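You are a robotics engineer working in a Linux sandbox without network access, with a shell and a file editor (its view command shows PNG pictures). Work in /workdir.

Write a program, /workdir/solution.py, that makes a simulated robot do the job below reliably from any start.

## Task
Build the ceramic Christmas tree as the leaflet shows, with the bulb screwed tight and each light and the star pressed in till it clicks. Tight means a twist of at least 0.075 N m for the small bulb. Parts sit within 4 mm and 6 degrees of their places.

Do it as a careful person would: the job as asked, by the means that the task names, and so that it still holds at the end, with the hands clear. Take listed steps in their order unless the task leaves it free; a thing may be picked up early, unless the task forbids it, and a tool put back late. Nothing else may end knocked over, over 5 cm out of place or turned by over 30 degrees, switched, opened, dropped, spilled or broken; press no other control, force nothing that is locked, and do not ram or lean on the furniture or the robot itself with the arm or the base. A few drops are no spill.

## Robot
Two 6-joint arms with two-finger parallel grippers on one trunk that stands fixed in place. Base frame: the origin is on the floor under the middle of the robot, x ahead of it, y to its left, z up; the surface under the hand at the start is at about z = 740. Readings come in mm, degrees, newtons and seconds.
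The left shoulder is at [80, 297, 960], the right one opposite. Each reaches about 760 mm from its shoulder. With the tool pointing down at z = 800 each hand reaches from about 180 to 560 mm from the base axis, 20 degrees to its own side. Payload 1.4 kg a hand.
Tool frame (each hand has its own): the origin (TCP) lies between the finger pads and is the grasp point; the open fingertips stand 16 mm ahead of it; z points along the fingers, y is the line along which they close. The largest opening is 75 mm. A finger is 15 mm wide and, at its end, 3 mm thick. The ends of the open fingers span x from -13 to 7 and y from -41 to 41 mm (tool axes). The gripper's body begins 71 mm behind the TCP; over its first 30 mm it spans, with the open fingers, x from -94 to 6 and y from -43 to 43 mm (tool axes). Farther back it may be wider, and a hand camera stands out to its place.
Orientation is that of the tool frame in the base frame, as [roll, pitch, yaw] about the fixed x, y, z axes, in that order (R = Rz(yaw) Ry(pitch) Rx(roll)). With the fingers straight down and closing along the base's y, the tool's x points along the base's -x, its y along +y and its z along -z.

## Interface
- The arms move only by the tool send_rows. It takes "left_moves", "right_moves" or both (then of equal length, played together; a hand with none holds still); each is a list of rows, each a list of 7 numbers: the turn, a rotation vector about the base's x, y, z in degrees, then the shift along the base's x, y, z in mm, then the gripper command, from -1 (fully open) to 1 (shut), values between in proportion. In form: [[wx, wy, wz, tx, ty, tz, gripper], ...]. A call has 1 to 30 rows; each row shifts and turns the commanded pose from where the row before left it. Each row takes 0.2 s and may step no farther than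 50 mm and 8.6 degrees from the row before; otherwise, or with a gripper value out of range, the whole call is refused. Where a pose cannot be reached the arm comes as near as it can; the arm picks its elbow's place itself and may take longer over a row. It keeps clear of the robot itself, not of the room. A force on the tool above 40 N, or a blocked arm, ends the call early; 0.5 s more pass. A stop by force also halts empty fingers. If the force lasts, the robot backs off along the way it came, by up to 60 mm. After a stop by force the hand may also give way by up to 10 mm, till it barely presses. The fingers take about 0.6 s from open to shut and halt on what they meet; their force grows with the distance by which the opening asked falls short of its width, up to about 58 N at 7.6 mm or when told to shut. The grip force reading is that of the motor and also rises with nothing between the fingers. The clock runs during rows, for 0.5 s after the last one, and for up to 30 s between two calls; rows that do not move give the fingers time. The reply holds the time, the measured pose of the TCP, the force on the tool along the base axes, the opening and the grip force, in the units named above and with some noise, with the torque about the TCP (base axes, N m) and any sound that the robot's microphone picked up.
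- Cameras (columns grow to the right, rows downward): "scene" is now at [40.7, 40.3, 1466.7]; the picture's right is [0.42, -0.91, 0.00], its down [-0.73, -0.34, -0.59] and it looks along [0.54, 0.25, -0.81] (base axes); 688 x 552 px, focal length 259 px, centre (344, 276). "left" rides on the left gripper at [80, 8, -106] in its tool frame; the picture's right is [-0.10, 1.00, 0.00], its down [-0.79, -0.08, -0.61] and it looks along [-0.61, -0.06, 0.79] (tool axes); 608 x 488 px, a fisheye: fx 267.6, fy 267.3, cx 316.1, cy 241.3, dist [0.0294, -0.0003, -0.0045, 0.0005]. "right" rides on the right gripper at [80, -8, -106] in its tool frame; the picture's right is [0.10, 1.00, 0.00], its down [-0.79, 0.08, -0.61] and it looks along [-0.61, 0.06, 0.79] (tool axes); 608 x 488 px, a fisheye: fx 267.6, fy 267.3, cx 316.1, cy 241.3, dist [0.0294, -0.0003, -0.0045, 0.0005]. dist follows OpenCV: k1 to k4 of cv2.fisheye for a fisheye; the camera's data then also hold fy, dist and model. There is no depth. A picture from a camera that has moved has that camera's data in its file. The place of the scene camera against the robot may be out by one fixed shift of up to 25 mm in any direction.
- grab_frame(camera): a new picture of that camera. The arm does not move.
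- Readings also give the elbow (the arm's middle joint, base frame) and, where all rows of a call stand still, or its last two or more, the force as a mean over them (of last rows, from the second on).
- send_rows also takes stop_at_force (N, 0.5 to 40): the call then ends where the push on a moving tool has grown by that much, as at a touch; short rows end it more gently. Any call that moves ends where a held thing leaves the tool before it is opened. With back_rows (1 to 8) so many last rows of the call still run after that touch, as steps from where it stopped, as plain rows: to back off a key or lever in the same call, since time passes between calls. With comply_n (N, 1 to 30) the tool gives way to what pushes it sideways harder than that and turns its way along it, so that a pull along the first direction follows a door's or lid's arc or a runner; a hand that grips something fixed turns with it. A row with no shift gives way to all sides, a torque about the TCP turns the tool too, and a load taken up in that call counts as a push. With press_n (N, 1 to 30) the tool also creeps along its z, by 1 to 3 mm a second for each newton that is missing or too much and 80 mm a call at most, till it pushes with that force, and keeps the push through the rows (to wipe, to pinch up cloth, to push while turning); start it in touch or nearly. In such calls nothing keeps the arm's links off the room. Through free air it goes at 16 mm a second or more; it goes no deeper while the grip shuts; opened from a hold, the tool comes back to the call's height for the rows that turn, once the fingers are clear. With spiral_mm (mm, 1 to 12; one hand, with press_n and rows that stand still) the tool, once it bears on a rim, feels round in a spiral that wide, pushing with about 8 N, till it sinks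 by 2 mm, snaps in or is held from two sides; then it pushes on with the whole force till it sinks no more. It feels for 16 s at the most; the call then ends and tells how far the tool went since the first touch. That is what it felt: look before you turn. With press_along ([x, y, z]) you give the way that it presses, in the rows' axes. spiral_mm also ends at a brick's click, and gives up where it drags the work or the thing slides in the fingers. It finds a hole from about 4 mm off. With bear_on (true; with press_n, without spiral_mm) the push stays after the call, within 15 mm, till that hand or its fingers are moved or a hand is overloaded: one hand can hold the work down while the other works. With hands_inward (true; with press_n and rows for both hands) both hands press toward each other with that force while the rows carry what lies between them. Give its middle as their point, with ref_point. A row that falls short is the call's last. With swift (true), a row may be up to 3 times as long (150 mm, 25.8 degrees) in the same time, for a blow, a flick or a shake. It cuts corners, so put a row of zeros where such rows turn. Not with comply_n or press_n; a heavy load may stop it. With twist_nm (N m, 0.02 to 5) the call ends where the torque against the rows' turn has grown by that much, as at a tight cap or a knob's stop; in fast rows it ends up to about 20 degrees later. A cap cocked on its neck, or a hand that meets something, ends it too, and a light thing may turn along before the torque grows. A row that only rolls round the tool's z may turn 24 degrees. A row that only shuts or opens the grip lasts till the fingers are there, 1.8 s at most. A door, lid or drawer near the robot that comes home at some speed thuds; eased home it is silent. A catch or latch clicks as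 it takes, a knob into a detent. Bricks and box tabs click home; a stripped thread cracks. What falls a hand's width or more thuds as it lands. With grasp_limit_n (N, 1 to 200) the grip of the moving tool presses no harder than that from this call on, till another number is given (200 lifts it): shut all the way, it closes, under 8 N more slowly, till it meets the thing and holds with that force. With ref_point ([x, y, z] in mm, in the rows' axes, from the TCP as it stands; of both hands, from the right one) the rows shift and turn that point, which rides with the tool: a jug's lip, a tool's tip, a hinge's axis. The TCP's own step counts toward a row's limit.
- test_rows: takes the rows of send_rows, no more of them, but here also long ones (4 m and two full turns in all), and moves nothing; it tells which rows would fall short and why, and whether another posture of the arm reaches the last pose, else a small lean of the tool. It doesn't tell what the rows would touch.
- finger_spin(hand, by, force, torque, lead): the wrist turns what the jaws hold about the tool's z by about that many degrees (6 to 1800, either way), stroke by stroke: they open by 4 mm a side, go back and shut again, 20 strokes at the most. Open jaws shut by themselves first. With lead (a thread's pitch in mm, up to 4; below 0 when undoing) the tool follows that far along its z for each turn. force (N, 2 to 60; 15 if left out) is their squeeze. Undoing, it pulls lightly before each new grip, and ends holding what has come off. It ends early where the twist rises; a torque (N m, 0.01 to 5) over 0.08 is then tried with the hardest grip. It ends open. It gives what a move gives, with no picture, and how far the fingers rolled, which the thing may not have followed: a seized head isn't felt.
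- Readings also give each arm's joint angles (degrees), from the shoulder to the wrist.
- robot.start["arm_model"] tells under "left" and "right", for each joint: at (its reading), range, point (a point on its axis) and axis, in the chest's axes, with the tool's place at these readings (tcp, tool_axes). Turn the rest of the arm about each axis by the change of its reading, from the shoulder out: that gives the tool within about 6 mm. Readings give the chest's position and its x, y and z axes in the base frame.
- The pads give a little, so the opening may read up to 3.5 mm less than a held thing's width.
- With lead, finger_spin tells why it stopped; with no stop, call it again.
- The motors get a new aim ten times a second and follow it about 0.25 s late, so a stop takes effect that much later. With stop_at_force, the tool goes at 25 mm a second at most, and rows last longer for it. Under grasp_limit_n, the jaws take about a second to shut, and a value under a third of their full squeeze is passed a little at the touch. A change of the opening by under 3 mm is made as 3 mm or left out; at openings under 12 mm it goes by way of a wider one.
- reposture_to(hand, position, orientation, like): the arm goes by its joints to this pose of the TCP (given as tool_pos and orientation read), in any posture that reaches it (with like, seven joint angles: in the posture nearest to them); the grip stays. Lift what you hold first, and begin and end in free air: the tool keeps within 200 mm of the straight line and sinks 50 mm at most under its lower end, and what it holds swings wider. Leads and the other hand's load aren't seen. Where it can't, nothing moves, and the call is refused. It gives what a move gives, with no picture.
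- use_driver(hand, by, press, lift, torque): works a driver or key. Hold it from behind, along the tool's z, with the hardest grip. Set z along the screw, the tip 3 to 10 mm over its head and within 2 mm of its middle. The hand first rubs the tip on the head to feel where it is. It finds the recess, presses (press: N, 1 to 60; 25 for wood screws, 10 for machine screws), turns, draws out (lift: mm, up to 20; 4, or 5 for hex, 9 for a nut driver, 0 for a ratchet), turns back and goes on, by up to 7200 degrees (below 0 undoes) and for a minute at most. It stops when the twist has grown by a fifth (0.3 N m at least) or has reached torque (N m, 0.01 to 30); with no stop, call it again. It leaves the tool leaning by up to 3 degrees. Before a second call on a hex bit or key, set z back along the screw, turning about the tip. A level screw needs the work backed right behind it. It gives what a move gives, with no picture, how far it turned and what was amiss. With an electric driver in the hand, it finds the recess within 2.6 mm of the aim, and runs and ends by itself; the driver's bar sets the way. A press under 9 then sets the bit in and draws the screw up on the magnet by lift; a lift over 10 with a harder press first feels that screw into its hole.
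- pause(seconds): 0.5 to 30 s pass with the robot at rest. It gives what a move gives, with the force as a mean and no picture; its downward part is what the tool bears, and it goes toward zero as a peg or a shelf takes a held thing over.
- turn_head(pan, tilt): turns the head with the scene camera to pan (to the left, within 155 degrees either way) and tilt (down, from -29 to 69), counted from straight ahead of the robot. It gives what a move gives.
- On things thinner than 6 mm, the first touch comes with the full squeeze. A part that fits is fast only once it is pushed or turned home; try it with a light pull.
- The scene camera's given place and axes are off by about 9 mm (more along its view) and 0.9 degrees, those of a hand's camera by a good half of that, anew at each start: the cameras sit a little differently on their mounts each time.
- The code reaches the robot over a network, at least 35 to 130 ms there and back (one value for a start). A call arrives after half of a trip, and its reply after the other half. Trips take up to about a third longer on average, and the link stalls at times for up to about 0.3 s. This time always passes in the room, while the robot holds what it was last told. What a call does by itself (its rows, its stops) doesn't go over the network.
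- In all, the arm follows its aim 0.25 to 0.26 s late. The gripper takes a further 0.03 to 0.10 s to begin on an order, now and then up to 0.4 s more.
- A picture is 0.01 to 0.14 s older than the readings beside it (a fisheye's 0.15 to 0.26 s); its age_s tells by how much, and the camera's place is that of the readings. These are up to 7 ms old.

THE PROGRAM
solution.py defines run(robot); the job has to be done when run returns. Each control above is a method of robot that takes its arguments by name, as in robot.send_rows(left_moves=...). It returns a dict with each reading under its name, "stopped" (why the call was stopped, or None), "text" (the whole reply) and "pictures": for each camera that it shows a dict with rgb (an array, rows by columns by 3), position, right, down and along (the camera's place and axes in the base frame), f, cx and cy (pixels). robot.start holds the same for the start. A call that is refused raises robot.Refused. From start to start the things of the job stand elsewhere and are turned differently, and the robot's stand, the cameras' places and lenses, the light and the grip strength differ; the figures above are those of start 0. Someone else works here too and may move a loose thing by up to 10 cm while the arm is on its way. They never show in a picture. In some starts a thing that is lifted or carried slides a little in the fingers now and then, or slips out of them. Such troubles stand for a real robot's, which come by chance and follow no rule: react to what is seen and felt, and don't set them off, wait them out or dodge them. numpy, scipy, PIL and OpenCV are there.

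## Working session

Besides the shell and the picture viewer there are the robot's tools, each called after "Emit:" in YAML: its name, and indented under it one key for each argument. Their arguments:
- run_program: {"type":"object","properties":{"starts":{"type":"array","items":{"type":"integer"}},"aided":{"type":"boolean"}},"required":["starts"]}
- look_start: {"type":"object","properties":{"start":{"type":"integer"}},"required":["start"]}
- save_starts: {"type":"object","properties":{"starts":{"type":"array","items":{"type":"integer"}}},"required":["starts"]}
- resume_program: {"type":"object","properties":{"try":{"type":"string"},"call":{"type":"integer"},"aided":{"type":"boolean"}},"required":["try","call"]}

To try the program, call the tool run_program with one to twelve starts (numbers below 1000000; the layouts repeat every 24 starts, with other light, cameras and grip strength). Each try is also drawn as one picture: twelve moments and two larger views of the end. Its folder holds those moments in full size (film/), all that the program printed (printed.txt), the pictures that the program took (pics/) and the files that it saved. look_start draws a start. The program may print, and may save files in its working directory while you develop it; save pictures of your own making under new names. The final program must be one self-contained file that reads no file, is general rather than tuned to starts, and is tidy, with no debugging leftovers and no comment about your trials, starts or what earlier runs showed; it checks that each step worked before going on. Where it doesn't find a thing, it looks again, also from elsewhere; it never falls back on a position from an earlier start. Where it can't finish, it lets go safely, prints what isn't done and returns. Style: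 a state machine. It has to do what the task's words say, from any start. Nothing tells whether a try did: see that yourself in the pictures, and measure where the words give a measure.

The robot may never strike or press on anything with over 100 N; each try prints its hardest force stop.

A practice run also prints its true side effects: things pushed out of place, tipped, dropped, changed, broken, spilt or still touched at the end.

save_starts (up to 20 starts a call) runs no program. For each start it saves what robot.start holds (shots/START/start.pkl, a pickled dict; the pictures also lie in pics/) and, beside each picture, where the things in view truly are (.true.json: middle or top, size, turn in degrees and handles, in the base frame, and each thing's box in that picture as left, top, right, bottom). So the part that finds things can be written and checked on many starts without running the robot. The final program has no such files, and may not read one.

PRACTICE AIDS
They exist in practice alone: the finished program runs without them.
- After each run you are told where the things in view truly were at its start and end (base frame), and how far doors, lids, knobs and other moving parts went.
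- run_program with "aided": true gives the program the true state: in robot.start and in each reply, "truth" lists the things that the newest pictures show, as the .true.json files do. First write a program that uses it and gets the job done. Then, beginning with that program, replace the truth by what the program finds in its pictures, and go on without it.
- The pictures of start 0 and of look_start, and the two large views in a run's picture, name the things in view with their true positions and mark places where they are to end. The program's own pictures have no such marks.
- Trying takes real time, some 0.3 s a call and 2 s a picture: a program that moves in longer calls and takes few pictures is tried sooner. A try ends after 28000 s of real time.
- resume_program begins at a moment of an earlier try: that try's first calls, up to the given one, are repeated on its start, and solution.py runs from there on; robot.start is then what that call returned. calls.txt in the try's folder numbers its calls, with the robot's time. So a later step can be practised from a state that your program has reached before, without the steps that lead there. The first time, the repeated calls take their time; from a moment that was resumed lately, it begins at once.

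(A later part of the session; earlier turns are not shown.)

```bash
cd /workdir/dev; cat src/58_hands.py src/60_builder.py
```

```text
# ---------------------------------------------------------------- handling

# What the two cameras aim at: the colour and shape for the setting hand's camera, then for the watching one.
SOCKET_MARKS = (("white", SOCKET), ("dark", SOCKET_HOLE))
BRASS_MARKS = (("gold", lathe([(-3, 10.8), (0, 10.8)])), ("gold", lathe([(-12, 10.8), (0, 10.8)])))
STEM_MARKS = (("green", lathe([(-14, 8.0), (0, 8.0)])),) * 2


class Hands:
    """Taking, putting, turning and pressing things, each with its check."""

    def __init__(self, rig, scene):
        self.rig, self.scene, self.left, self.right = rig, scene, rig.left, rig.right

    def take(self, thing, grasp):
        """Look at a thing from just above it, come down and shut the fingers on it."""
        rig, arm, yaw = self.rig, grasp.arm, grasp.yaw
        pose = thing.grasp(yaw, grasp.pitch, grasp.slide)
        rig.make_way(arm, rig.track(arm, [pose], arm.home))
        if arm.gap < max(grasp.gap, 50) - 3:
            rig.jaws(arm, max(grasp.gap, 50))
        rig.hover(arm, pose, RISE)
        was = copy.copy(thing)
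        if not find_again(rig.look(arm), self.scene, thing):
            raise Trouble(f"the {thing.name} is not where it was")
        if isinstance(thing, Piece):
            turned = wrap(thing.yaw - was.yaw, 360 if thing.lying else 180)
            if abs(turned) > 15 or thing.lying != was.lying:
                raise Moved(f"the {thing.name} lies otherwise")
            yaw += turned
        if apart(thing.middle, was.middle) > 12:
            raise Moved(f"the {thing.name} lies elsewhere")
        if arm.gap > grasp.gap + 3:
            rig.jaws(arm, grasp.gap)
        rig.descend(arm, *thing.grasp(yaw, grasp.pitch, grasp.slide), 30, 10, free=isinstance(thing, Tier))
        hold = holding(thing, grasp._replace(yaw=yaw))
        endwise = isinstance(thing, Piece) and hold.yaw % 180 == 90
        rig.jaws(arm, 0, 15 if endwise else 30 if thing.kind == "bulb" else 200)
        if not (2.0 < arm.gap < grasp.gap - 4 if endwise or grasp.slide else -5 < arm.gap - 2 * thing.radius < 3):
            raise Trouble(f"the {thing.name} is not well in the fingers")
        arm.take_up(thing, hold)

    @staticmethod
    def check_grip(arm):
        if arm.gap < 2.0:
            raise Trouble(f"the {arm.held.name} has left the fingers")

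    def lift(self, arm, by=RISE):
        arm.weight = arm.held.weight
        self.rig.shift(arm, by * UP)
        self.check_grip(arm)

    def release(self, arm, gap, back=0.0):
        """Take any push off, open the fingers and draw them away."""
        self.rig.ease(arm)
        self.rig.jaws(arm, gap)
        arm.let_go()
        self.rig.shift(arm, 30 * UP - back * arm.pose()[1][:, 2], 15)

    def lay(self, arm, laid):
        """Lay the held piece down."""
        piece, pose = arm.held, laying(laid, arm.hold)
        self.rig.hover(arm, pose, RISE)
        self.check_grip(arm)
        self.rig.descend(arm, *pose, 30, 10, free=False)
        piece.foot, piece.axes, piece.shape = laid.foot, laid.axes, laid.shape
        self.release(arm, max(arm.hold.gap, 24))

    def move(self, piece, grasp, laid):
        self.take(piece, grasp)
        self.lift(grasp.arm)
        self.lay(grasp.arm, laid)

    def stand(self, foot, yaw, rise):
        """Set the held tier or base on a place. Returns how much higher than expected it has come to rest."""
        rig, arm, tier = self.rig, self.left, self.left.held
        pose = arm.holding_upright(foot, yaw)
        rig.hover(arm, pose, rise)
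        self.check_grip(arm)
        rig.descend(arm, pose[0] + 18 * UP, pose[1], rise - 18, 10)
        rig.descend(arm, *arm.holding_upright(foot, yaw), 18, 5, free=False)
        arm.weight = 0.0
        rig.press(arm, 1)
        rig.press(arm, 3)
        tier.foot, tier.axes = np.array(foot), turn([0, 0, bearing(arm.pose()[1] @ arm.held_axes[:, 0])])
        rig.ease(arm)
        return arm.where(arm.held_at)[2] - foot[2]

    def swing(self, tier, socket, station):
        """Take a stacked tier by its collar and turn it till a socket points to the station."""
        rig, arm = self.rig, self.left

        def due():
            return wrap(station - tier.yaw - 360 * socket / tier.count)

        yaw = station + 90 - np.clip(due(), -40, 90) * (due() > 0) - np.clip(due(), -95, 0)
        self.take(tier, Grasp(arm, yaw, HOLDING_PITCH, min(75, 2 * tier.radius + 35)))
        by, middle = np.clip(due(), -100, 50), tier.middle
        poses = [tier.grasp(yaw + by * share, HOLDING_PITCH) for share in np.linspace(0, 1, 3 + int(abs(by) / 10))]
        angles = rig.track(arm, [(position + 2 * UP, rotation) for position, rotation in poses], arm.q)
        rig.make_way(arm, angles[::2])
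        if abs(by) > 1:
            arm.weight = tier.weight
            rig.follow(arm, angles, 20, 2, 1.5)
            arm.weight = 0.0
            tier.axes = turn([0, 0, bearing(arm.pose()[1] @ arm.held_axes[:, 0])])

    def offset(self, mouth, marks):
        """From the end of the piece in the right hand to the mouth below it, as both cameras see it, and that mouth."""
        arm, piece = self.right, self.right.held
        near, far = self.rig.look(arm), self.rig.look(self.left)
        end, axes = near.tool_at + near.tool_axes @ arm.held_at, near.tool_axes @ arm.held_axes
        mouths = [sight(view, colour, shape, mouth, 10) for view, (colour, shape) in zip((near, far), marks)]
        ends = [sight(near, piece.end_colour, piece.end, end, 10, axes)]
        ends.append(sight(far, piece.end_colour, piece.end, ends[0][0] + mouths[1][0] - mouths[0][0], 8, axes))
        if min(part for _, part in ends + mouths) < 0.45:
            raise Trouble(f"the {piece.name} and its place are not seen well enough")
        arm.held_at = near.tool_axes.T @ (ends[0][0] - near.tool_at)
        end, seen = (crossing(near, a[0], far, b[0]) for a, b in (ends, mouths))
        return seen - end, mouths[0][0]

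    def depth(self, mouth, marks):
        """How far below a mouth the end of the piece in the right hand lies."""
        view = self.rig.look(self.right)
        end = view.tool_at + view.tool_axes @ self.right.held_at
        seen, part = sight(view, *marks[0], np.r_[end[:2], mouth[2]], 10)
        return seen[2] - end[2] if part > 0.45 and apart(seen, end) < 2.5 else 0.0

    def insert(self, mouth, yaw, marks):
        """Bring the piece in the right hand over a mouth and sink it in. Returns the way to that mouth.

        It comes down a little short of the mouth and slides on under a light push, till it drops in.
        """
        rig, arm, piece, short = self.rig, self.right, self.right.held, -heading(yaw)
        rig.hover(arm, arm.holding_upright(mouth, yaw), 18, insist=False)
        self.check_grip(arm)
        for attempt in range(8):
            miss, mouth = self.offset(mouth, marks)
            ahead, aside, below = miss @ turn([0, 0, yaw])
            pose = arm.holding_upright(arm.where(arm.held_at) + miss + 4 * UP + short, yaw)
            if attempt and -0.2 < ahead < 2.2 and abs(aside) < 0.6 + 0.05 * attempt and -8 < below < -1:
                rig.clicked = False
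                rig.drive(arm, arm.held_at, [(miss + short + 0.5 * UP, 0.1), (miss + short - 0.5 * UP, 3),
                                             (miss + 0.3 * short - 6 * UP, 3)])
                if rig.clicked or self.depth(mouth, marks) > 2.4:
                    return miss
                rig.ease(arm)
            rig.descend(arm, *pose, 12)
        raise Trouble(f"the {piece.name} does not find its way in")

    def click(self, way):
        """Press the piece in the right hand home, ever harder till it is heard to click."""
        for stages in ([(7, 11), (10, 16)], [(12, 19)], [(13, 22)], [(15, 22)]):
            self.rig.drive(self.right, self.right.held_at, [(way - depth * UP, force) for depth, force in stages])
            if self.rig.clicked:
                return
        raise Trouble(f"the {self.right.held.name} does not click")

    def watch(self, mouth, station):
        """Bring the left camera to where it sees a mouth from the side, clear of the right hand over that mouth."""
        rig, arm, right = self.rig, self.left, self.right
        poses = [right.holding_upright(mouth + rise * UP, station + 180) for rise in (30, 0)]
        taken = np.vstack([right.body(q) for q in rig.track(right, poses, right.home)])
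        obstacles = self.scene.obstacles(right.held).plus(taken)
        rig.jaws(arm, 75)
        for distance, side, pitch in itertools.product((225, 250, 275), either_way(15, 30), (50, 40, 30, 20)):
            rotation = attitude(station + 90 + side, pitch)
            camera = mouth - distance * heading(station + 90 + side) + 0.36 * distance * UP
            q = arm.solve(camera - rotation @ arm.mount()[0], rotation, spare=3)
            if q is not None and obstacles.room(arm.body(q)) > 18:
                return rig.go(arm, q)
        raise Trouble("the left camera finds no place to watch from")


# ---------------------------------------------------------------- the job

class Builder:
    """The job as a state machine: each state does one step, checks it and names the next state."""

    def __init__(self, robot):
        self.scene = Scene()
        self.rig = Rig(robot, self.scene)
        self.left, self.right = self.rig.arms
        self.hands, self.planner = Hands(self.rig, self.scene), Planner(self.scene, self.left, self.right)
        self.site, self.station, self.surveys, self.troubles = None, None, 0, []
        self.ready = self.tight = False

    def step(self, state):
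        """Run one state. Trouble leads to recovery, and too much of it to giving up."""
        try:
            following = getattr(self, state)()
        except Trouble as trouble:
            print(f"{state}: {trouble}")
            self.troubles.append(state)
            if state == "give_up":
                return None
            if len(self.troubles) > 10:
                return "give_up"
            return "choose" if isinstance(trouble, Moved) else "recover"
        if state in ("set_bulb", "stack", "light", "star"):
            self.troubles = []
        return following

    @property
    def tier(self):
        """The topmost tier of the tree so far, or the base."""
        return [self.scene.base, *[tier for tier in self.scene.tiers if tier.stacked]][-1]

    def fitted(self, kind):
        return any(piece.kind == kind for piece in self.scene.fitted)

    def calibrate(self):
        """Let each camera see the board's holes from many sides, to learn how arm and camera truly stand."""
        rig, views, middle = self.rig, [], {}
        for arm in rig.arms:
            arm.calibration = np.zeros(17)
            rig.jaws(arm, 75)
            rig.park(arm)
        for arm in rig.arms:
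            for guess in ([450, 0], [450, -120], [450, 120], [330, 0], [560, 0]):
                view = rig.view(arm, [*guess, BOARD_TOP], (340, 300), pitches=(20, 35, 45))
                middle[arm] = rough_board(view) if view else None
                if middle[arm] is not None:
                    break
            else:
                raise Trouble("the board is not to be seen")
            for q in viewpoints(arm, middle[arm], 9):
                rig.go(arm, q)
                views.append(rig.look(arm))
            rig.park(arm)
        calibration = Calibration(rig.arms, views, middle)
        overview = self.overview()
        self.scene.board = calibration.board
        views += overview
        calibration.use_lights(views, gather([light for view in views for light in lights_in(view, self.scene)]))
        self.scene.board = calibration.board
        take_stock(self.scene, overview)
        return "choose"

    def overview(self):
        """Pictures of the whole table, each time from other places."""
        rig, views = self.rig, []
        shift = np.array([(0, 0), (-40, 70), (40, -70), (-70, -40)][self.surveys % 4])
        self.surveys += 1
        for arm, row in ((self.right, (-250, 0)), (self.left, (230, 480, 700))):
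            views += [rig.view(arm, [*(shift + (350, y)), TABLE], (330, 290, 400), pitches=(10, 20, 30)) for y in row]
            views += [rig.view(arm, [*(shift + (620, y)), TABLE], (330, 360), pitches=(25, 35, 45)) for y in row[::-1]]
            rig.park(arm)
        return [view for view in views if view]

    def survey(self):
        take_stock(self.scene, self.overview())
        return "choose"

    def choose(self):
        """The next step of the leaflet."""
        tier = self.tier
        if tier.foot is None:
            raise Trouble("the base is not to be seen")
        if tier is self.scene.base:
            if not self.ready or apart(self.site, tier.foot) > 12:
                return "plan"
            if not self.tight:
                return "tighten" if self.fitted("bulb") else "set_bulb"
        if len(tier.filled) < tier.count:
            return "light"
        if tier is not self.scene.tiers[-1]:
            return "stack"
        return "inspect" if self.fitted("star") else "star"

    def plan(self):
        """Settle where the tree is to stand, and from which side the pieces go in."""
        choice = self.planner.site()
        if choice is None:
            raise Trouble("there is no place for the tree that both arms reach")
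        self.site, self.station, self.ready = *choice, False
        return "clear"

    def clear(self):
        """Lay aside the pieces that are in the base's way, or that the tree would make hard to get at."""
        scene, planner = self.scene, self.planner
        tree = [tier.at(self.site, 3) for tier in scene.tiers]
        for piece in scene.loose("bulb", *COLOURS):
            obstacles = scene.obstacles(piece).plus(things=tree[:("bulb", *COLOURS).index(piece.kind)])
            if piece in planner.in_the_way(self.site) or not (
                    planner.for_setting(piece, obstacles) or any(planner.for_moving(piece, obstacles, easy=True))):
                detour = planner.detour(piece, tree)
                if detour:
                    self.hands.move(piece, *detour)
        self.ready = apart(self.site, scene.base.foot) < 8
        return "choose" if self.ready else "shift"

    def shift(self):
        """Bring the base to where both arms can work on it."""
        hands, base = self.hands, self.scene.base
        carry = self.planner.for_carrying(base, self.site, bearing(self.site - self.left.foot))
        if carry is None or self.planner.in_the_way(self.site):
            raise Trouble("the base cannot be brought nearer")
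        hands.take(base, carry[0])
        hands.lift(self.left, 25)
        hands.stand(self.site, carry[1], 25)
        hands.release(self.left, 75)
        for piece in self.scene.fitted:
            piece.foot[:2] = base.foot[:2]
        return "clear"

    def fetch(self, kind):
        """Get a piece of a kind into the right hand, so that it can be set in; by way of a better place if need be."""
        planner, pieces = self.planner, self.scene.loose(kind)
        if not pieces:
            raise Trouble(f"no loose {NAMES[kind]} is to be seen")
        for _ in range(2):
            for piece in pieces:
                grasp = planner.for_setting(piece, self.scene.obstacles(piece))
                if grasp:
                    self.hands.take(piece, grasp)
                    self.hands.lift(self.right)
                    return piece
            for piece in pieces:
                detour = planner.detour(piece)
                if detour:
                    self.hands.move(piece, *detour)
                    break
        raise Trouble(f"no {NAMES[kind]} lies so that it can be taken")

    def fix(self, piece, mouth):
        """Note that a piece now stands in the tree."""
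        piece.foot, piece.axes = mouth - PEG_LENGTH * UP, turn([0, 0, self.station])
        self.scene.pieces.remove(piece)
        self.scene.fitted.append(piece)

    def set_bulb(self):
        """Stand the bulb in its socket."""
        hands, base = self.hands, self.scene.base
        bulb = self.fetch("bulb")
        hands.watch(base.foot + base.height * UP, self.station)
        if not find_again(self.rig.look(self.left), self.scene, base):
            raise Trouble("the base is not where it was")
        mouth = base.foot + base.height * UP
        hands.insert(mouth, self.station + 180, BRASS_MARKS)
        self.fix(bulb, mouth + 8 * UP)
        hands.release(self.right, 40, 40)
        return "tighten"

    def tighten(self):
        """Screw the bulb in from above, till the twist stops the wrist three times in a row."""
        rig, arm, base = self.rig, self.left, self.scene.base
        rotation = attitude(bearing(base.foot - arm.foot))
        rig.make_way(arm, rig.track(arm, [(base.foot + 80 * UP, rotation)], arm.home))
        rig.jaws(arm, 50)
        rig.hover(arm, (base.foot + 80 * UP, rotation), 40)
        if not find_again(rig.look(arm), self.scene, base):
            raise Trouble("the base is not where it was")
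        rig.descend(arm, base.foot + 80 * UP, rotation, 35)
        if not 16 < rig.jaws(arm, 0, 15) < 25:
            self.scene.fitted.clear()
            raise Trouble("the bulb does not stand in its socket")
        stops = 0
        for _ in range(8):
            reply = rig.call("finger_spin", hand=arm.name, by=720, force=15, torque=0.1 + 0.01 * stops, lead=2)
            stops = stops + 1 if "twist" in (reply["stopped"] or "") else 0
            if stops == 3:
                break
        arm.aim = arm.q.copy()
        rig.jaws(arm, 50)
        rig.shift(arm, 45 * UP)
        rig.reset(arm)
        if stops < 3:
            raise Trouble("the bulb does not come tight")
        self.tight = True
        return "choose"

    def stack(self):
        """Set the next tier on the tree."""
        rig, hands, arm, below = self.rig, self.hands, self.left, self.tier
        tier = next(tier for tier in self.scene.tiers if not tier.stacked)
        if tier.foot is None:
            raise Trouble(f"the {tier.name} is not to be seen")
        carry = self.planner.for_carrying(tier, np.r_[below.foot[:2], tier.seat], self.station + 110)
        if carry is None:
            raise Trouble(f"the {tier.name} cannot be reached")
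        grasp, yaw = carry
        rig.jaws(arm, 75)
        rig.hover(arm, tier.at(below.foot).grasp(yaw, grasp.pitch), 15)
        if not find_again(rig.look(arm), self.scene, below):
            raise Trouble(f"the {below.name} is not where it was")
        hands.take(tier, grasp)
        hands.lift(arm)
        high = hands.stand(below.foot + (tier.seat - below.level) * UP, yaw, 75)
        if high > 6:
            raise Trouble(f"the {tier.name} does not go down on its seat")
        tier.stacked = True
        hands.release(arm, 75)
        return "choose"

    def light(self):
        """The left hand turns the next socket to the station and holds the tier down, the right presses a light in."""
        rig, hands, tier = self.rig, self.hands, self.tier
        light = self.fetch(tier.colour)
        beside = tier.foot + (tier.ring + 60) * heading(self.station)
        rig.hover(self.right, self.right.holding_upright(beside, self.station + 180), 55)
        socket = min(set(range(tier.count)) - set(tier.filled),
                     key=lambda k: (tier.yaw + 360 * k / tier.count - self.station + 25) % 360)
        hands.swing(tier, socket, self.station)
        for force in (9, 20):
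            rig.press(self.left, force)
        mouth = tier.foot + tier.axes @ tier.mouths()[socket]
        hands.click(hands.insert(mouth, self.station + 180, SOCKET_MARKS))
        tier.filled.append(socket)
        self.scene.pieces.remove(light)
        hands.release(self.right, 26, 25)
        hands.release(self.left, min(75, 2 * tier.radius + 35))
        return "choose"

    def star(self):
        """Press the star into the top, its plane along the line of the sockets."""
        hands, tier = self.hands, self.tier
        star = self.fetch("star")
        mouth = tier.foot + tier.height * UP
        hands.watch(mouth, self.station)
        hands.click(hands.insert(mouth, self.station + 180, STEM_MARKS))
        self.fix(star, mouth)
        hands.release(self.right, 30, 30)
        return "choose"

    def inspect(self):
        for arm in self.rig.arms:
            self.rig.park(arm)
        print("The tree is built.")

    def recover(self):
        raise RuntimeError("recover")

    def give_up(self):
        print("gave up")


def run(robot):
    builder, state = Builder(robot), "calibrate"
    while state:
        state = builder.step(state)
```

```bash
cd /workdir; cd dev; cat tail.py resume.py lib.py ex/skip.py sub.py build.sh d.sh; ls /workdir; ls /workdir/runs 2>/dev/null | tail
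```

```text
import pickle, time, traceback, base64
np.set_printoptions(precision=1,suppress=True,linewidth=170)
class Counter:
    def __init__(s,robot,n): s.r=robot; s.n=n; s.Refused=robot.Refused; s.start=robot.start; s.last=robot.start
    def __getattr__(s,k):
        f=getattr(s.r,k)
        def g(**a):
            s.n+=1; t0=time.time(); r=f(**a); s.last=r; T=BOX.setdefault('T',{}).setdefault(k,[0,0]); T[0]+=1; T[1]+=round(time.time()-t0,1)
            if r.get('truth'): TRUTH[:]=r['truth'] if isinstance(r['truth'],list) else r['truth'].get('things',[])
            t=[l for l in r['text'].split('\n') if not l.startswith(('left_','right_','chest','head','time_s','left joints','right joints','stopped in','stops so far','taken'))]
            if t: say('   TEXT',' | '.join(t)[:260])
            return r
        return g
TRUTH=[]; VIEWS=[]; LINES=[]; BOX={}
def say(*a,loud=False):
    line='%4d '%BOX['c'].n+' '.join(str(np.round(x,1)) if isinstance(x,(float,np.floating)) else str(x) for x in a); LINES.append(line)
    if loud: builtins.print(line)
_look=Rig.look
def look(s,arm):
    v=_look(s,arm); VIEWS.append(dict(n=BOX['c'].n+1,arm=arm.name,bent=v.bent,cal=arm.calibration.copy(),gains=arm.gains,truth=list(TRUTH),state=BOX.get('state'))); return v
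Rig.look=look
def freeze(b):
    r=b.rig.robot; b.rig.robot=None; s=pickle.dumps(b); b.rig.robot=r; return s
def run(robot):
    state='calibrate'; BOX['c']=c=Counter(robot,RESUME[0] if 'RESUME' in globals() else 0); t0=time.time(); STATES={}
    if 'RESUME' in globals():
        import io
        class U(pickle.Unpickler):
            def find_class(s,m,n): return globals()[n] if n in('Builder','Rig','Arm','Scene','Tier','Piece','Push','Grasp','View','Obstacles','Hands','Planner') else super().find_class(m,n)
        b=U(io.BytesIO(base64.b64decode(RESUME[2]))).load(); b.rig.robot=c; state=RESUME[1]
    else: b=Builder(c)
    BOX['b']=b
    try:
        while state:
            BOX['state']=state
            try: STATES[c.n]=(state,freeze(b))
            except Exception as e: say('freeze',e)
            say('==',state,'t',c.last.get('time_s'),'real',round(time.time()-t0))
            if 'STOP' in globals() and STOP(b,state): break
            state=b.step(state) if hasattr(b,'step') else getattr(b,state)()
    except Exception: say(traceback.format_exc()[-900:].replace('^','').replace('~',''),loud=True)
    finally:
        STATES['end']=STATES[c.n]=(state,freeze(b)) if c.n not in STATES else STATES[c.n]; STATES['end']=(state,freeze(b)); say('end',state,'real',round(time.time()-t0),{k:(v[0],round(v[1])) for k,v in BOX.get('T',{}).items()},loud=True)
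        pickle.dump(dict(views=VIEWS,states=STATES),open('log.pkl','wb')); open('log.txt','w').write('\n'.join(LINES)+'\n')
View.__getstate__=lambda s:{k:v for k,v in s.__dict__.items() if k!='rgb'}
def trace(cls,name,fmt):
    f=getattr(cls,name)
    def g(*a,**k):
        try: r=f(*a,**k)
        except Trouble: say('  '+name,'FAILED',BOX.pop('s','')); raise
        say('  '+name,fmt(r,*a,**k)); return r
    setattr(cls,name,g)
def near_truth(word,at,n=1):
    c=sorted([t for t in TRUTH if word in t['name']],key=lambda t:np.linalg.norm(np.array(t['centre'])-at))[:n]
    return [(t['centre'],t['yaw'],t['tilt'],t['foot_top_z']) for t in c]
trace(Rig,'jaws',lambda r,s,a,g,*x:'%s %g -> %.1f (%.0f N) F %s'%(a.name[0],g,r,BOX['c'].last[a.name+'_finger_force'],a.force))
trace(Hands,'lift',lambda r,s,a,*x:'%s gap %.1f F %s'%(a.name[0],a.gap,a.force))
trace(Rig,'descend',lambda r,s,a,p,R,*x,**k:'%s at %s err %s F %s'%(a.name[0],p,a.pose()[0]-p,a.force))
trace(Rig,'drive',lambda r,s,a,p,st,*x:'%s %s %g at %s F %s %s'%(a.name[0],st[-1][0],st[-1][1],a.where(p),a.force,near_truth(a.held.name.split()[0],a.where(p)) if a.held else ''))
trace(Rig,'reset',lambda r,s,a:'%s %s'%(a.name[0],a.aim-a.q))
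trace(Hands,'stand',lambda r,s,f,*x:'%s high %.1f'%(f,r))
_sight=sight
def sight(v,c,sh,o,*a):
    r=_sight(v,c,sh,o,*a); BOX.setdefault('s',[]).append('%s %s %.2f'%(c[0],r[0]-o,r[1])); return r
def _off(r,s,m,k):
    t=' | '.join(BOX.pop('s')); return 'miss %s mouth %s  %s'%(r[0]@turn([0,0,BOX['b'].station+180]),r[1],t)
trace(Hands,'offset',_off)
trace(Hands,'depth',lambda r,*a:'%.1f %s'%(r,BOX.pop('s')))
_fa=find_again
def find_again(v,sc,t):
    a,y=t.middle,t.yaw; r=_fa(v,sc,t); say('  again',t.name,r,t.middle,'d',t.middle-a,'yaw',t.yaw,round(t.yaw-y,1),near_truth(t.name.split()[0],t.middle)); return r
_take=Hands.take
def take(s,t,g): say(' take',t.name,t.middle,g.arm.name,round(g.yaw),g.pitch,g.gap); return _take(s,t,g)
Hands.take=take
import builtins
def print(*a): builtins.print(*a); LINES.append('!!!! '+' '.join(map(str,a)))
for _c in (Builder,Rig,Arm,Scene,Tier,Piece,View,Obstacles,Hands,Planner,Grasp,Push):
    import sys,types
    _m=sys.modules.setdefault('sol',types.ModuleType('sol')); setattr(_m,_c.__name__,_c); _c.__module__='sol'
# resume.py run call [stop-expression] : dev build that resumes at the last state boundary at or before call
import sys,glob,pickle,base64,subprocess
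d=sorted(glob.glob(f'/workdir/runs/{sys.argv[1]}*'),key=len)[0]; S=pickle.load(open(d+'/log.pkl','rb'))['states']
n=max(k for k in S if k!='end' and k<=int(sys.argv[2]))
open('/tmp/res.py','w').write(f'RESUME=({n},{S[n][0]!r},{base64.b64encode(S[n][1])!r})\n'+(f'def STOP(b,state): return {sys.argv[3]}\n' if len(sys.argv)>3 else ''))
subprocess.run(['/workdir/dev/d.sh','/tmp/res.py']); print(d,n,S[n][0])
import glob,pickle,json,os,sys
exec(compile(''.join(open(f).read() for f in sorted(glob.glob('/workdir/dev/src/*.py'))),'/tmp/all.py','exec'))
open('/tmp/all.py','w').write(''.join(open(f).read() for f in sorted(glob.glob('/workdir/dev/src/*.py'))))
np.set_printoptions(precision=2,suppress=True,linewidth=170)
CAL0={'left':[-0.22,0.84,-0.24,-3.9,-0.55,-0.45,0.97,0.64,0.39,-0.63,-0.07,-0.81,-16.36,1.22,0.88,0.07,-1.37],'right':[0.41,0.12,0.08,-1.53,1.58,-1.09,2.38,-1.28,-10.33,-0.41,-0.26,1.34,-7.46,2.03,-1.23,0.03,-1.17]}
def start(i): return pickle.load(open(f'/workdir/shots/{i}/start.pkl','rb'))
def picture(f):
    d=json.load(open(f[:-4]+'.json')); d['rgb']=cv2.imread(f)[...,::-1].copy(); return d
def arm0(name,st=0,cal=None):
    A=Arm(name,start(st)); A.calibration=np.array((cal or CAL0)[name]); return A
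def views(run,cal=None,st=0):
    """View for every hand picture of an XRig run, with its log entry"""
    log=[e for e in pickle.load(open(f'/workdir/runs/{run}/log.pkl','rb')) if 'pic' in e]
    fs=[f for f in sorted(glob.glob(f'/workdir/runs/{run}/pics/*.png')) if not os.path.basename(f).startswith('000')]
    fs=fs[len(fs)-len(log):]; out={}; A={n:arm0(n,st,cal) for n in('left','right')}
    for f,e in zip(fs,log):
        if e['pic']=='scene': continue
        a=A[e['pic']]; k=int(e['pic']=='right'); a.q=e['q'][k]; a.drift=e['drift'][k]
        v=View(picture(f),a); v.e=e; v.f=f; out[os.path.basename(f)[:-4]]=v
    return out
def loose_view(f,a):
    p=picture(f); Rt=picture_axes(p)@a.lens_axes.T; at=np.array(p['position'])-Rt@a.lens_at
    a.q=a.inverse(at,Rt,a.home)[0]; a.drift=np.zeros(6); v=View(p,a); v.f=f; return v
def loose_views(run,cal=None,st=0):
    A={n:arm0(n,st,cal) for n in('left','right')}
    for n in A: View(start(st)['pictures'][n],A[n])
    return {os.path.basename(f)[:-4]:loose_view(f,A[f[:-4].split('_')[-1]]) for f in sorted(glob.glob(f'/workdir/runs/{run}/pics/*.png')) if 'scene' not in f}
import types,io
_m=sys.modules.setdefault('sol',types.ModuleType('sol'))
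for _c in (Builder,Rig,Arm,Scene,Tier,Piece,View,Obstacles,Hands,Planner,Grasp,Push): setattr(_m,_c.__name__,_c); _c.__module__='sol'
def load(run):
    d=sorted(glob.glob(f'/workdir/runs/{run}*'),key=len)[0]; L=pickle.load(open(d+'/log.pkl','rb')); b=pickle.loads(L['states']['end'][1])
    fs=[f for f in sorted(glob.glob(d+'/pics/*.png'),key=lambda f:int(os.path.basename(f).split('_')[0])) if 'scene' not in f and not os.path.basename(f).startswith('000')]
    fs=fs[len(fs)-len(L['views']):]
    class Lazy:
        def __len__(s): return len(fs)
        def __getitem__(s,i):
            if isinstance(i,slice): return [s[k] for k in range(len(fs))[i]]
            e=L['views'][i]; a=getattr(b,e['arm']); v=View(picture(fs[i]),a); v.bent=e['bent']; v.place(); v.e=e; v.f=fs[i]; v.n=e['n']; return v
        def at(s,n): return s[[e['n'] for e in L['views']].index(n)]
        entries=L['views']
    return b,Lazy(),L['states']
def truth(st):
    T=[]
    for f in glob.glob(f'/workdir/shots/{st%24}/pics/*.true.json'):
        d=json.load(open(f))
        for t in (d['things'] if isinstance(d,dict) else d):
            if not any(t['centre']==u['centre'] for u in T): T.append(t)
    return T
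def bgr(im): return np.ascontiguousarray(im[...,::-1].clip(0,255).astype(np.uint8))
def zoom(v,at,half=45,s=8,shapes=(),flip=True):
    c=v.project(at).astype(int); im=bgr(v.rgb); im=cv2.copyMakeBorder(im,100,100,100,100,0)
    im=cv2.resize(im[c[1]+100-half:c[1]+100+half,c[0]+100-half:c[0]+100+half],None,fx=s,fy=s,interpolation=cv2.INTER_CUBIC)
    for k,(sh,o,ax) in enumerate(shapes):
        for p in v.project(outline(v,sh,o,ax)[0]): cv2.circle(im,tuple(((p-c+half+.5)*s).astype(int)),1,[(255,0,255),(0,255,255),(255,255,0),(0,255,0)][k%4],-1)
    return np.ascontiguousarray(im[::-1,::-1]) if flip else im
def sheet(ims,cols,f='/tmp/m.png'):
    ims=list(ims)+[np.zeros_like(ims[0])]*(-len(ims)%cols); cv2.imwrite(f,np.vstack([np.hstack(ims[i:i+cols]) for i in range(0,len(ims),cols)]))

_choose=Builder.choose
def choose(s):
    r=_choose(s)
    if r=='light' and len(s.tier.filled)>=2: return 'stack' if s.tier is not s.scene.tiers[-1] else 'inspect' if s.fitted('star') else 'star'
    return r
Builder.choose=choose
def sub(f,a,b,n=1):
    f='/workdir/dev/'+f; s=open(f).read(); assert s.count(a)>=1,(f,a); assert n==0 or s.count(a)==1,('many',f,a); open(f,'w').write(s.replace(a,b))
def cut(f,a,b,new):
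    f='/workdir/dev/'+f; s=open(f).read(); i=s.index(a); j=s.index(b,i) if b else len(s); open(f,'w').write(s[:i]+new+s[j:])
#!/bin/bash
# build.sh [experiment.py]
cd /workdir; cat dev/src/*.py "$@" > solution.py; python3 -m py_compile solution.py
#!/bin/bash
# d.sh [extra.py ...] : development build
cd /workdir; dev/build.sh dev/tail.py "$@"
__pycache__
dev
pics
runs
shots
solution.py
start0
029_start5
030_start0
031_start0
032_start0
033_start0
034_start0
035_start0
036_start0
037_start0
038_start0
```

```bash
cd /workdir; ls runs/038_start0 runs/038_start0/film; tail -60 runs/038_start0/log.txt | cut -c1-260
```

```text
runs/038_start0:
calls.txt
film
film.png
log.pkl
log.txt
pics
printed.txt
solution.py

runs/038_start0/film:
00_554s.png
01_585s.png
02_617s.png
03_650s.png
04_685s.png
05_721s.png
06_760s.png
07_802s.png
08_844s.png
09_894s.png
10_941s.png
11_957s.png
 405   descend l at [464.9 194.8 901.2] err [-0.1 -0.1  0.1] F [-0.2 -0.7  1. ]
 406   jaws l 0 -> 32.4 (57 N) F [-3.9 -2.5 11.4]
 408   drive l [0. 0. 0.] 9 at [461.6 204.1 893.7] F [ 1.  -0.2 10.2] [([463.0, 205.0, 866.0], 18.0, 0, [833.0, 899.0])]
 409   drive l [0. 0. 0.] 20 at [460.5 206.2 892.3] F [-0.3 -1.1 17.5] [([463.0, 205.0, 866.0], 18.0, 0, [833.0, 899.0])]
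 412   offset miss [  0.8  -2.4 -14.4] mouth [431.1 142.3 856.3]  w [ 3.3 -1.4  2. ] 0.97 | d [ 4.1 -0.5  2.4] 1.00 | y [-1.  -0.1 -3.5] 0.96 | y [-0.7 -1.3  1.6] 0.63
 413   descend r at [424.7 133.6 891.3] err [0.7 0.7 0.5] F [-0.5  0.1  1.5]
 415   offset miss [-0.  -0.7 -5.4] mouth [432.4 141.4 856. ]  w [ 1.3 -0.9 -0.3] 0.97 | d [1.  0.3 0.1] 1.00 | y [ 0.8 -0.3  0.7] 0.86 | y [-1.  -0.8  0.6] 0.65
 416   descend r at [425.3 133.1 890.4] err [-0.5  0.1 -0.1] F [0.7 0.6 0.3]
 418   offset miss [ 1.3 -0.5 -3.6] mouth [432.4 141.5 856.3]  w [-0.   0.1  0.3] 0.97 | d [-0.1  0.3 -0.4] 1.00 | y [-0.   0.1  0.1] 0.82 | y [-0.8 -1.2  1.2] 0.60
 419   drive r [ 1.   0.5 -9.6] 3 at [432.8 141.  848.9] F [-1.9 -0.9  5. ] [([418.0, 149.0, 872.0], -159.0, 3, [852.0, 892.0])]
 420   depth 4.3 ['w [-0.9  0.4 -1.2] 0.98']
 421    TEXT heard: snap
 421   drive r [  1.2   0.7 -13.6] 16 at [428.7 136.3 834.8] F [ 1.8  2.9 15.1] [([418.0, 149.0, 866.0], -159.0, 3, [845.0, 886.0])]
 422   drive r [  1.2   0.7 -13.6] 0 at [432.9 142.2 844.6] F [-1.8 -2.   2.9] [([418.0, 149.0, 866.0], -159.0, 3, [845.0, 886.0])]
 423   jaws r 26 -> 25.7 (0 N) F [-0.1  0.1  0.3]
 425   drive l [0. 0. 0.] 0 at [462.5 204.8 894.7] F [-1.8  0.4 -2.1] [([463.0, 205.0, 866.0], 18.0, 0, [833.0, 899.0])]
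 426   jaws l 69 -> 68.9 (0 N) F [-0.7 -0.2 -0.9]
 427 == choose t 885.7 real 445
 427 == stack t 885.7 real 445
 428   jaws l 75 -> 74.9 (0 N) F [-0.2  0.4 -0.9]
 432   again middle tier True [472.1 195.2 893.3] d [ 3.7 -1.8  1.2] yaw -127.1 0.2 [([463.0, 205.0, 866.0], 18.0, 0, [833.0, 899.0])]
 432  take small tier [620.3 636.3 810.4] left 31 50 75
 434   again small tier True [617.8 634.8 811.9] d [-2.5 -1.6  1.4] yaw 33.2 -0.6 [([595.0, 642.0, 781.0], -55.0, 0, [740.0, 822.0])]
 435   descend l at [611.2 630.8 818.3] err [0.1 0.3 0.4] F [ 0.1 -0.2 -0.7]
 436   jaws l 0 -> 18.7 (58 N) F [-1.1  0.   1.6]
 437   lift l gap 18.7 F [ 0.2  0.4 -3. ]
 440   descend l at [466.3 197.6 981.5] err [0.3 1.  0.2] F [ 0.1  0.6 -0.5]
 441   descend l at [466.3 197.6 963.5] err [0.5 0.9 0.5] F [ 0.  -0.8 -0.5]
 442   drive l [0. 0. 0.] 1 at [472.5 197.3 956.3] F [ 2.3 -0.6 -1.3] [([455.0, 204.0, 927.0], -104.0, 1, [884.0, 969.0])]
 443   drive l [0. 0. 0.] 3 at [472.3 198.2 955.5] F [ 1.2 -1.4  3.9] [([455.0, 205.0, 927.0], -104.0, 1, [884.0, 969.0])]
 444   drive l [0. 0. 0.] 0 at [472.6 198.  956.7] F [-1.4  0.  -1.5] [([455.0, 205.0, 927.0], -103.0, 2, [884.0, 970.0])]
 444   stand [472.1 195.2 884.3] high -0.5
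 445   jaws l 75 -> 74.9 (0 N) F [-0.2 -0.8  0.3]
 446 == choose t 927.2 real 529
 446 == light t 927.2 real 529
 446  take blue light [454.1 -97.6 764.2] right 117 -25 28.7
 447   jaws r 50 -> 49.7 (0 N) F [0.7 0.2 0.4]
 450   again blue light True [ 455.7 -107.2  764.2] d [ 1.6 -9.6  0. ] yaw 116.7 -0.5 [([447.0, -99.0, 765.0], -152.0, 90, [757.0, 773.0])]
 451   jaws r 28.7 -> 28.6 (0 N) F [-0.2 -1.   0.5]
 452   descend r at [ 452.7 -101.1  775.6] err [-0.1  0.8  0.9] F [-1.1 -0.3  2.8]
 453   jaws r 0 -> 10.6 (58 N) F [-1.4 -0.9  1.7]
 454   lift r gap 10.6 F [-0.3 -0.2 -0.1]
 455  take small tier [472.1 195.2 957.3] left -17 25 51.0
 457   again small tier True [470.6 196.5 953.7] d [-1.5  1.2 -3.6] yaw -14.3 2.6 [([455.0, 205.0, 926.0], -103.0, 0, [885.0, 967.0])]
 458   jaws l 51 -> 50.9 (0 N) F [-1.8  0.9 -0.4]
 459   descend l at [466.6 197.7 962.8] err [ 0.   0.7 -0.7] F [-0.3 -0.9  0.2]
 460   jaws l 0 -> 21.1 (58 N) F [ 0.5 -0.2  4.2]
!!!! light: the small tier is not well in the fingers
 460 == recover t 957.4 real 581
 460 Traceback (most recent call last):
  File "solution.py", line 1998, in run
    state=b.step(state) if hasattr(b,'step') else getattr(b,state)()
          
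  File "solution.py", line 1706, in step
    following = getattr(self, state)()
  File "solution.py", line 1947, in recover
    raise RuntimeError("recover")
RuntimeError: recover

 460 end recover real 581 {'send_rows': (96, 532), 'grab_frame': (24, 45)}
```

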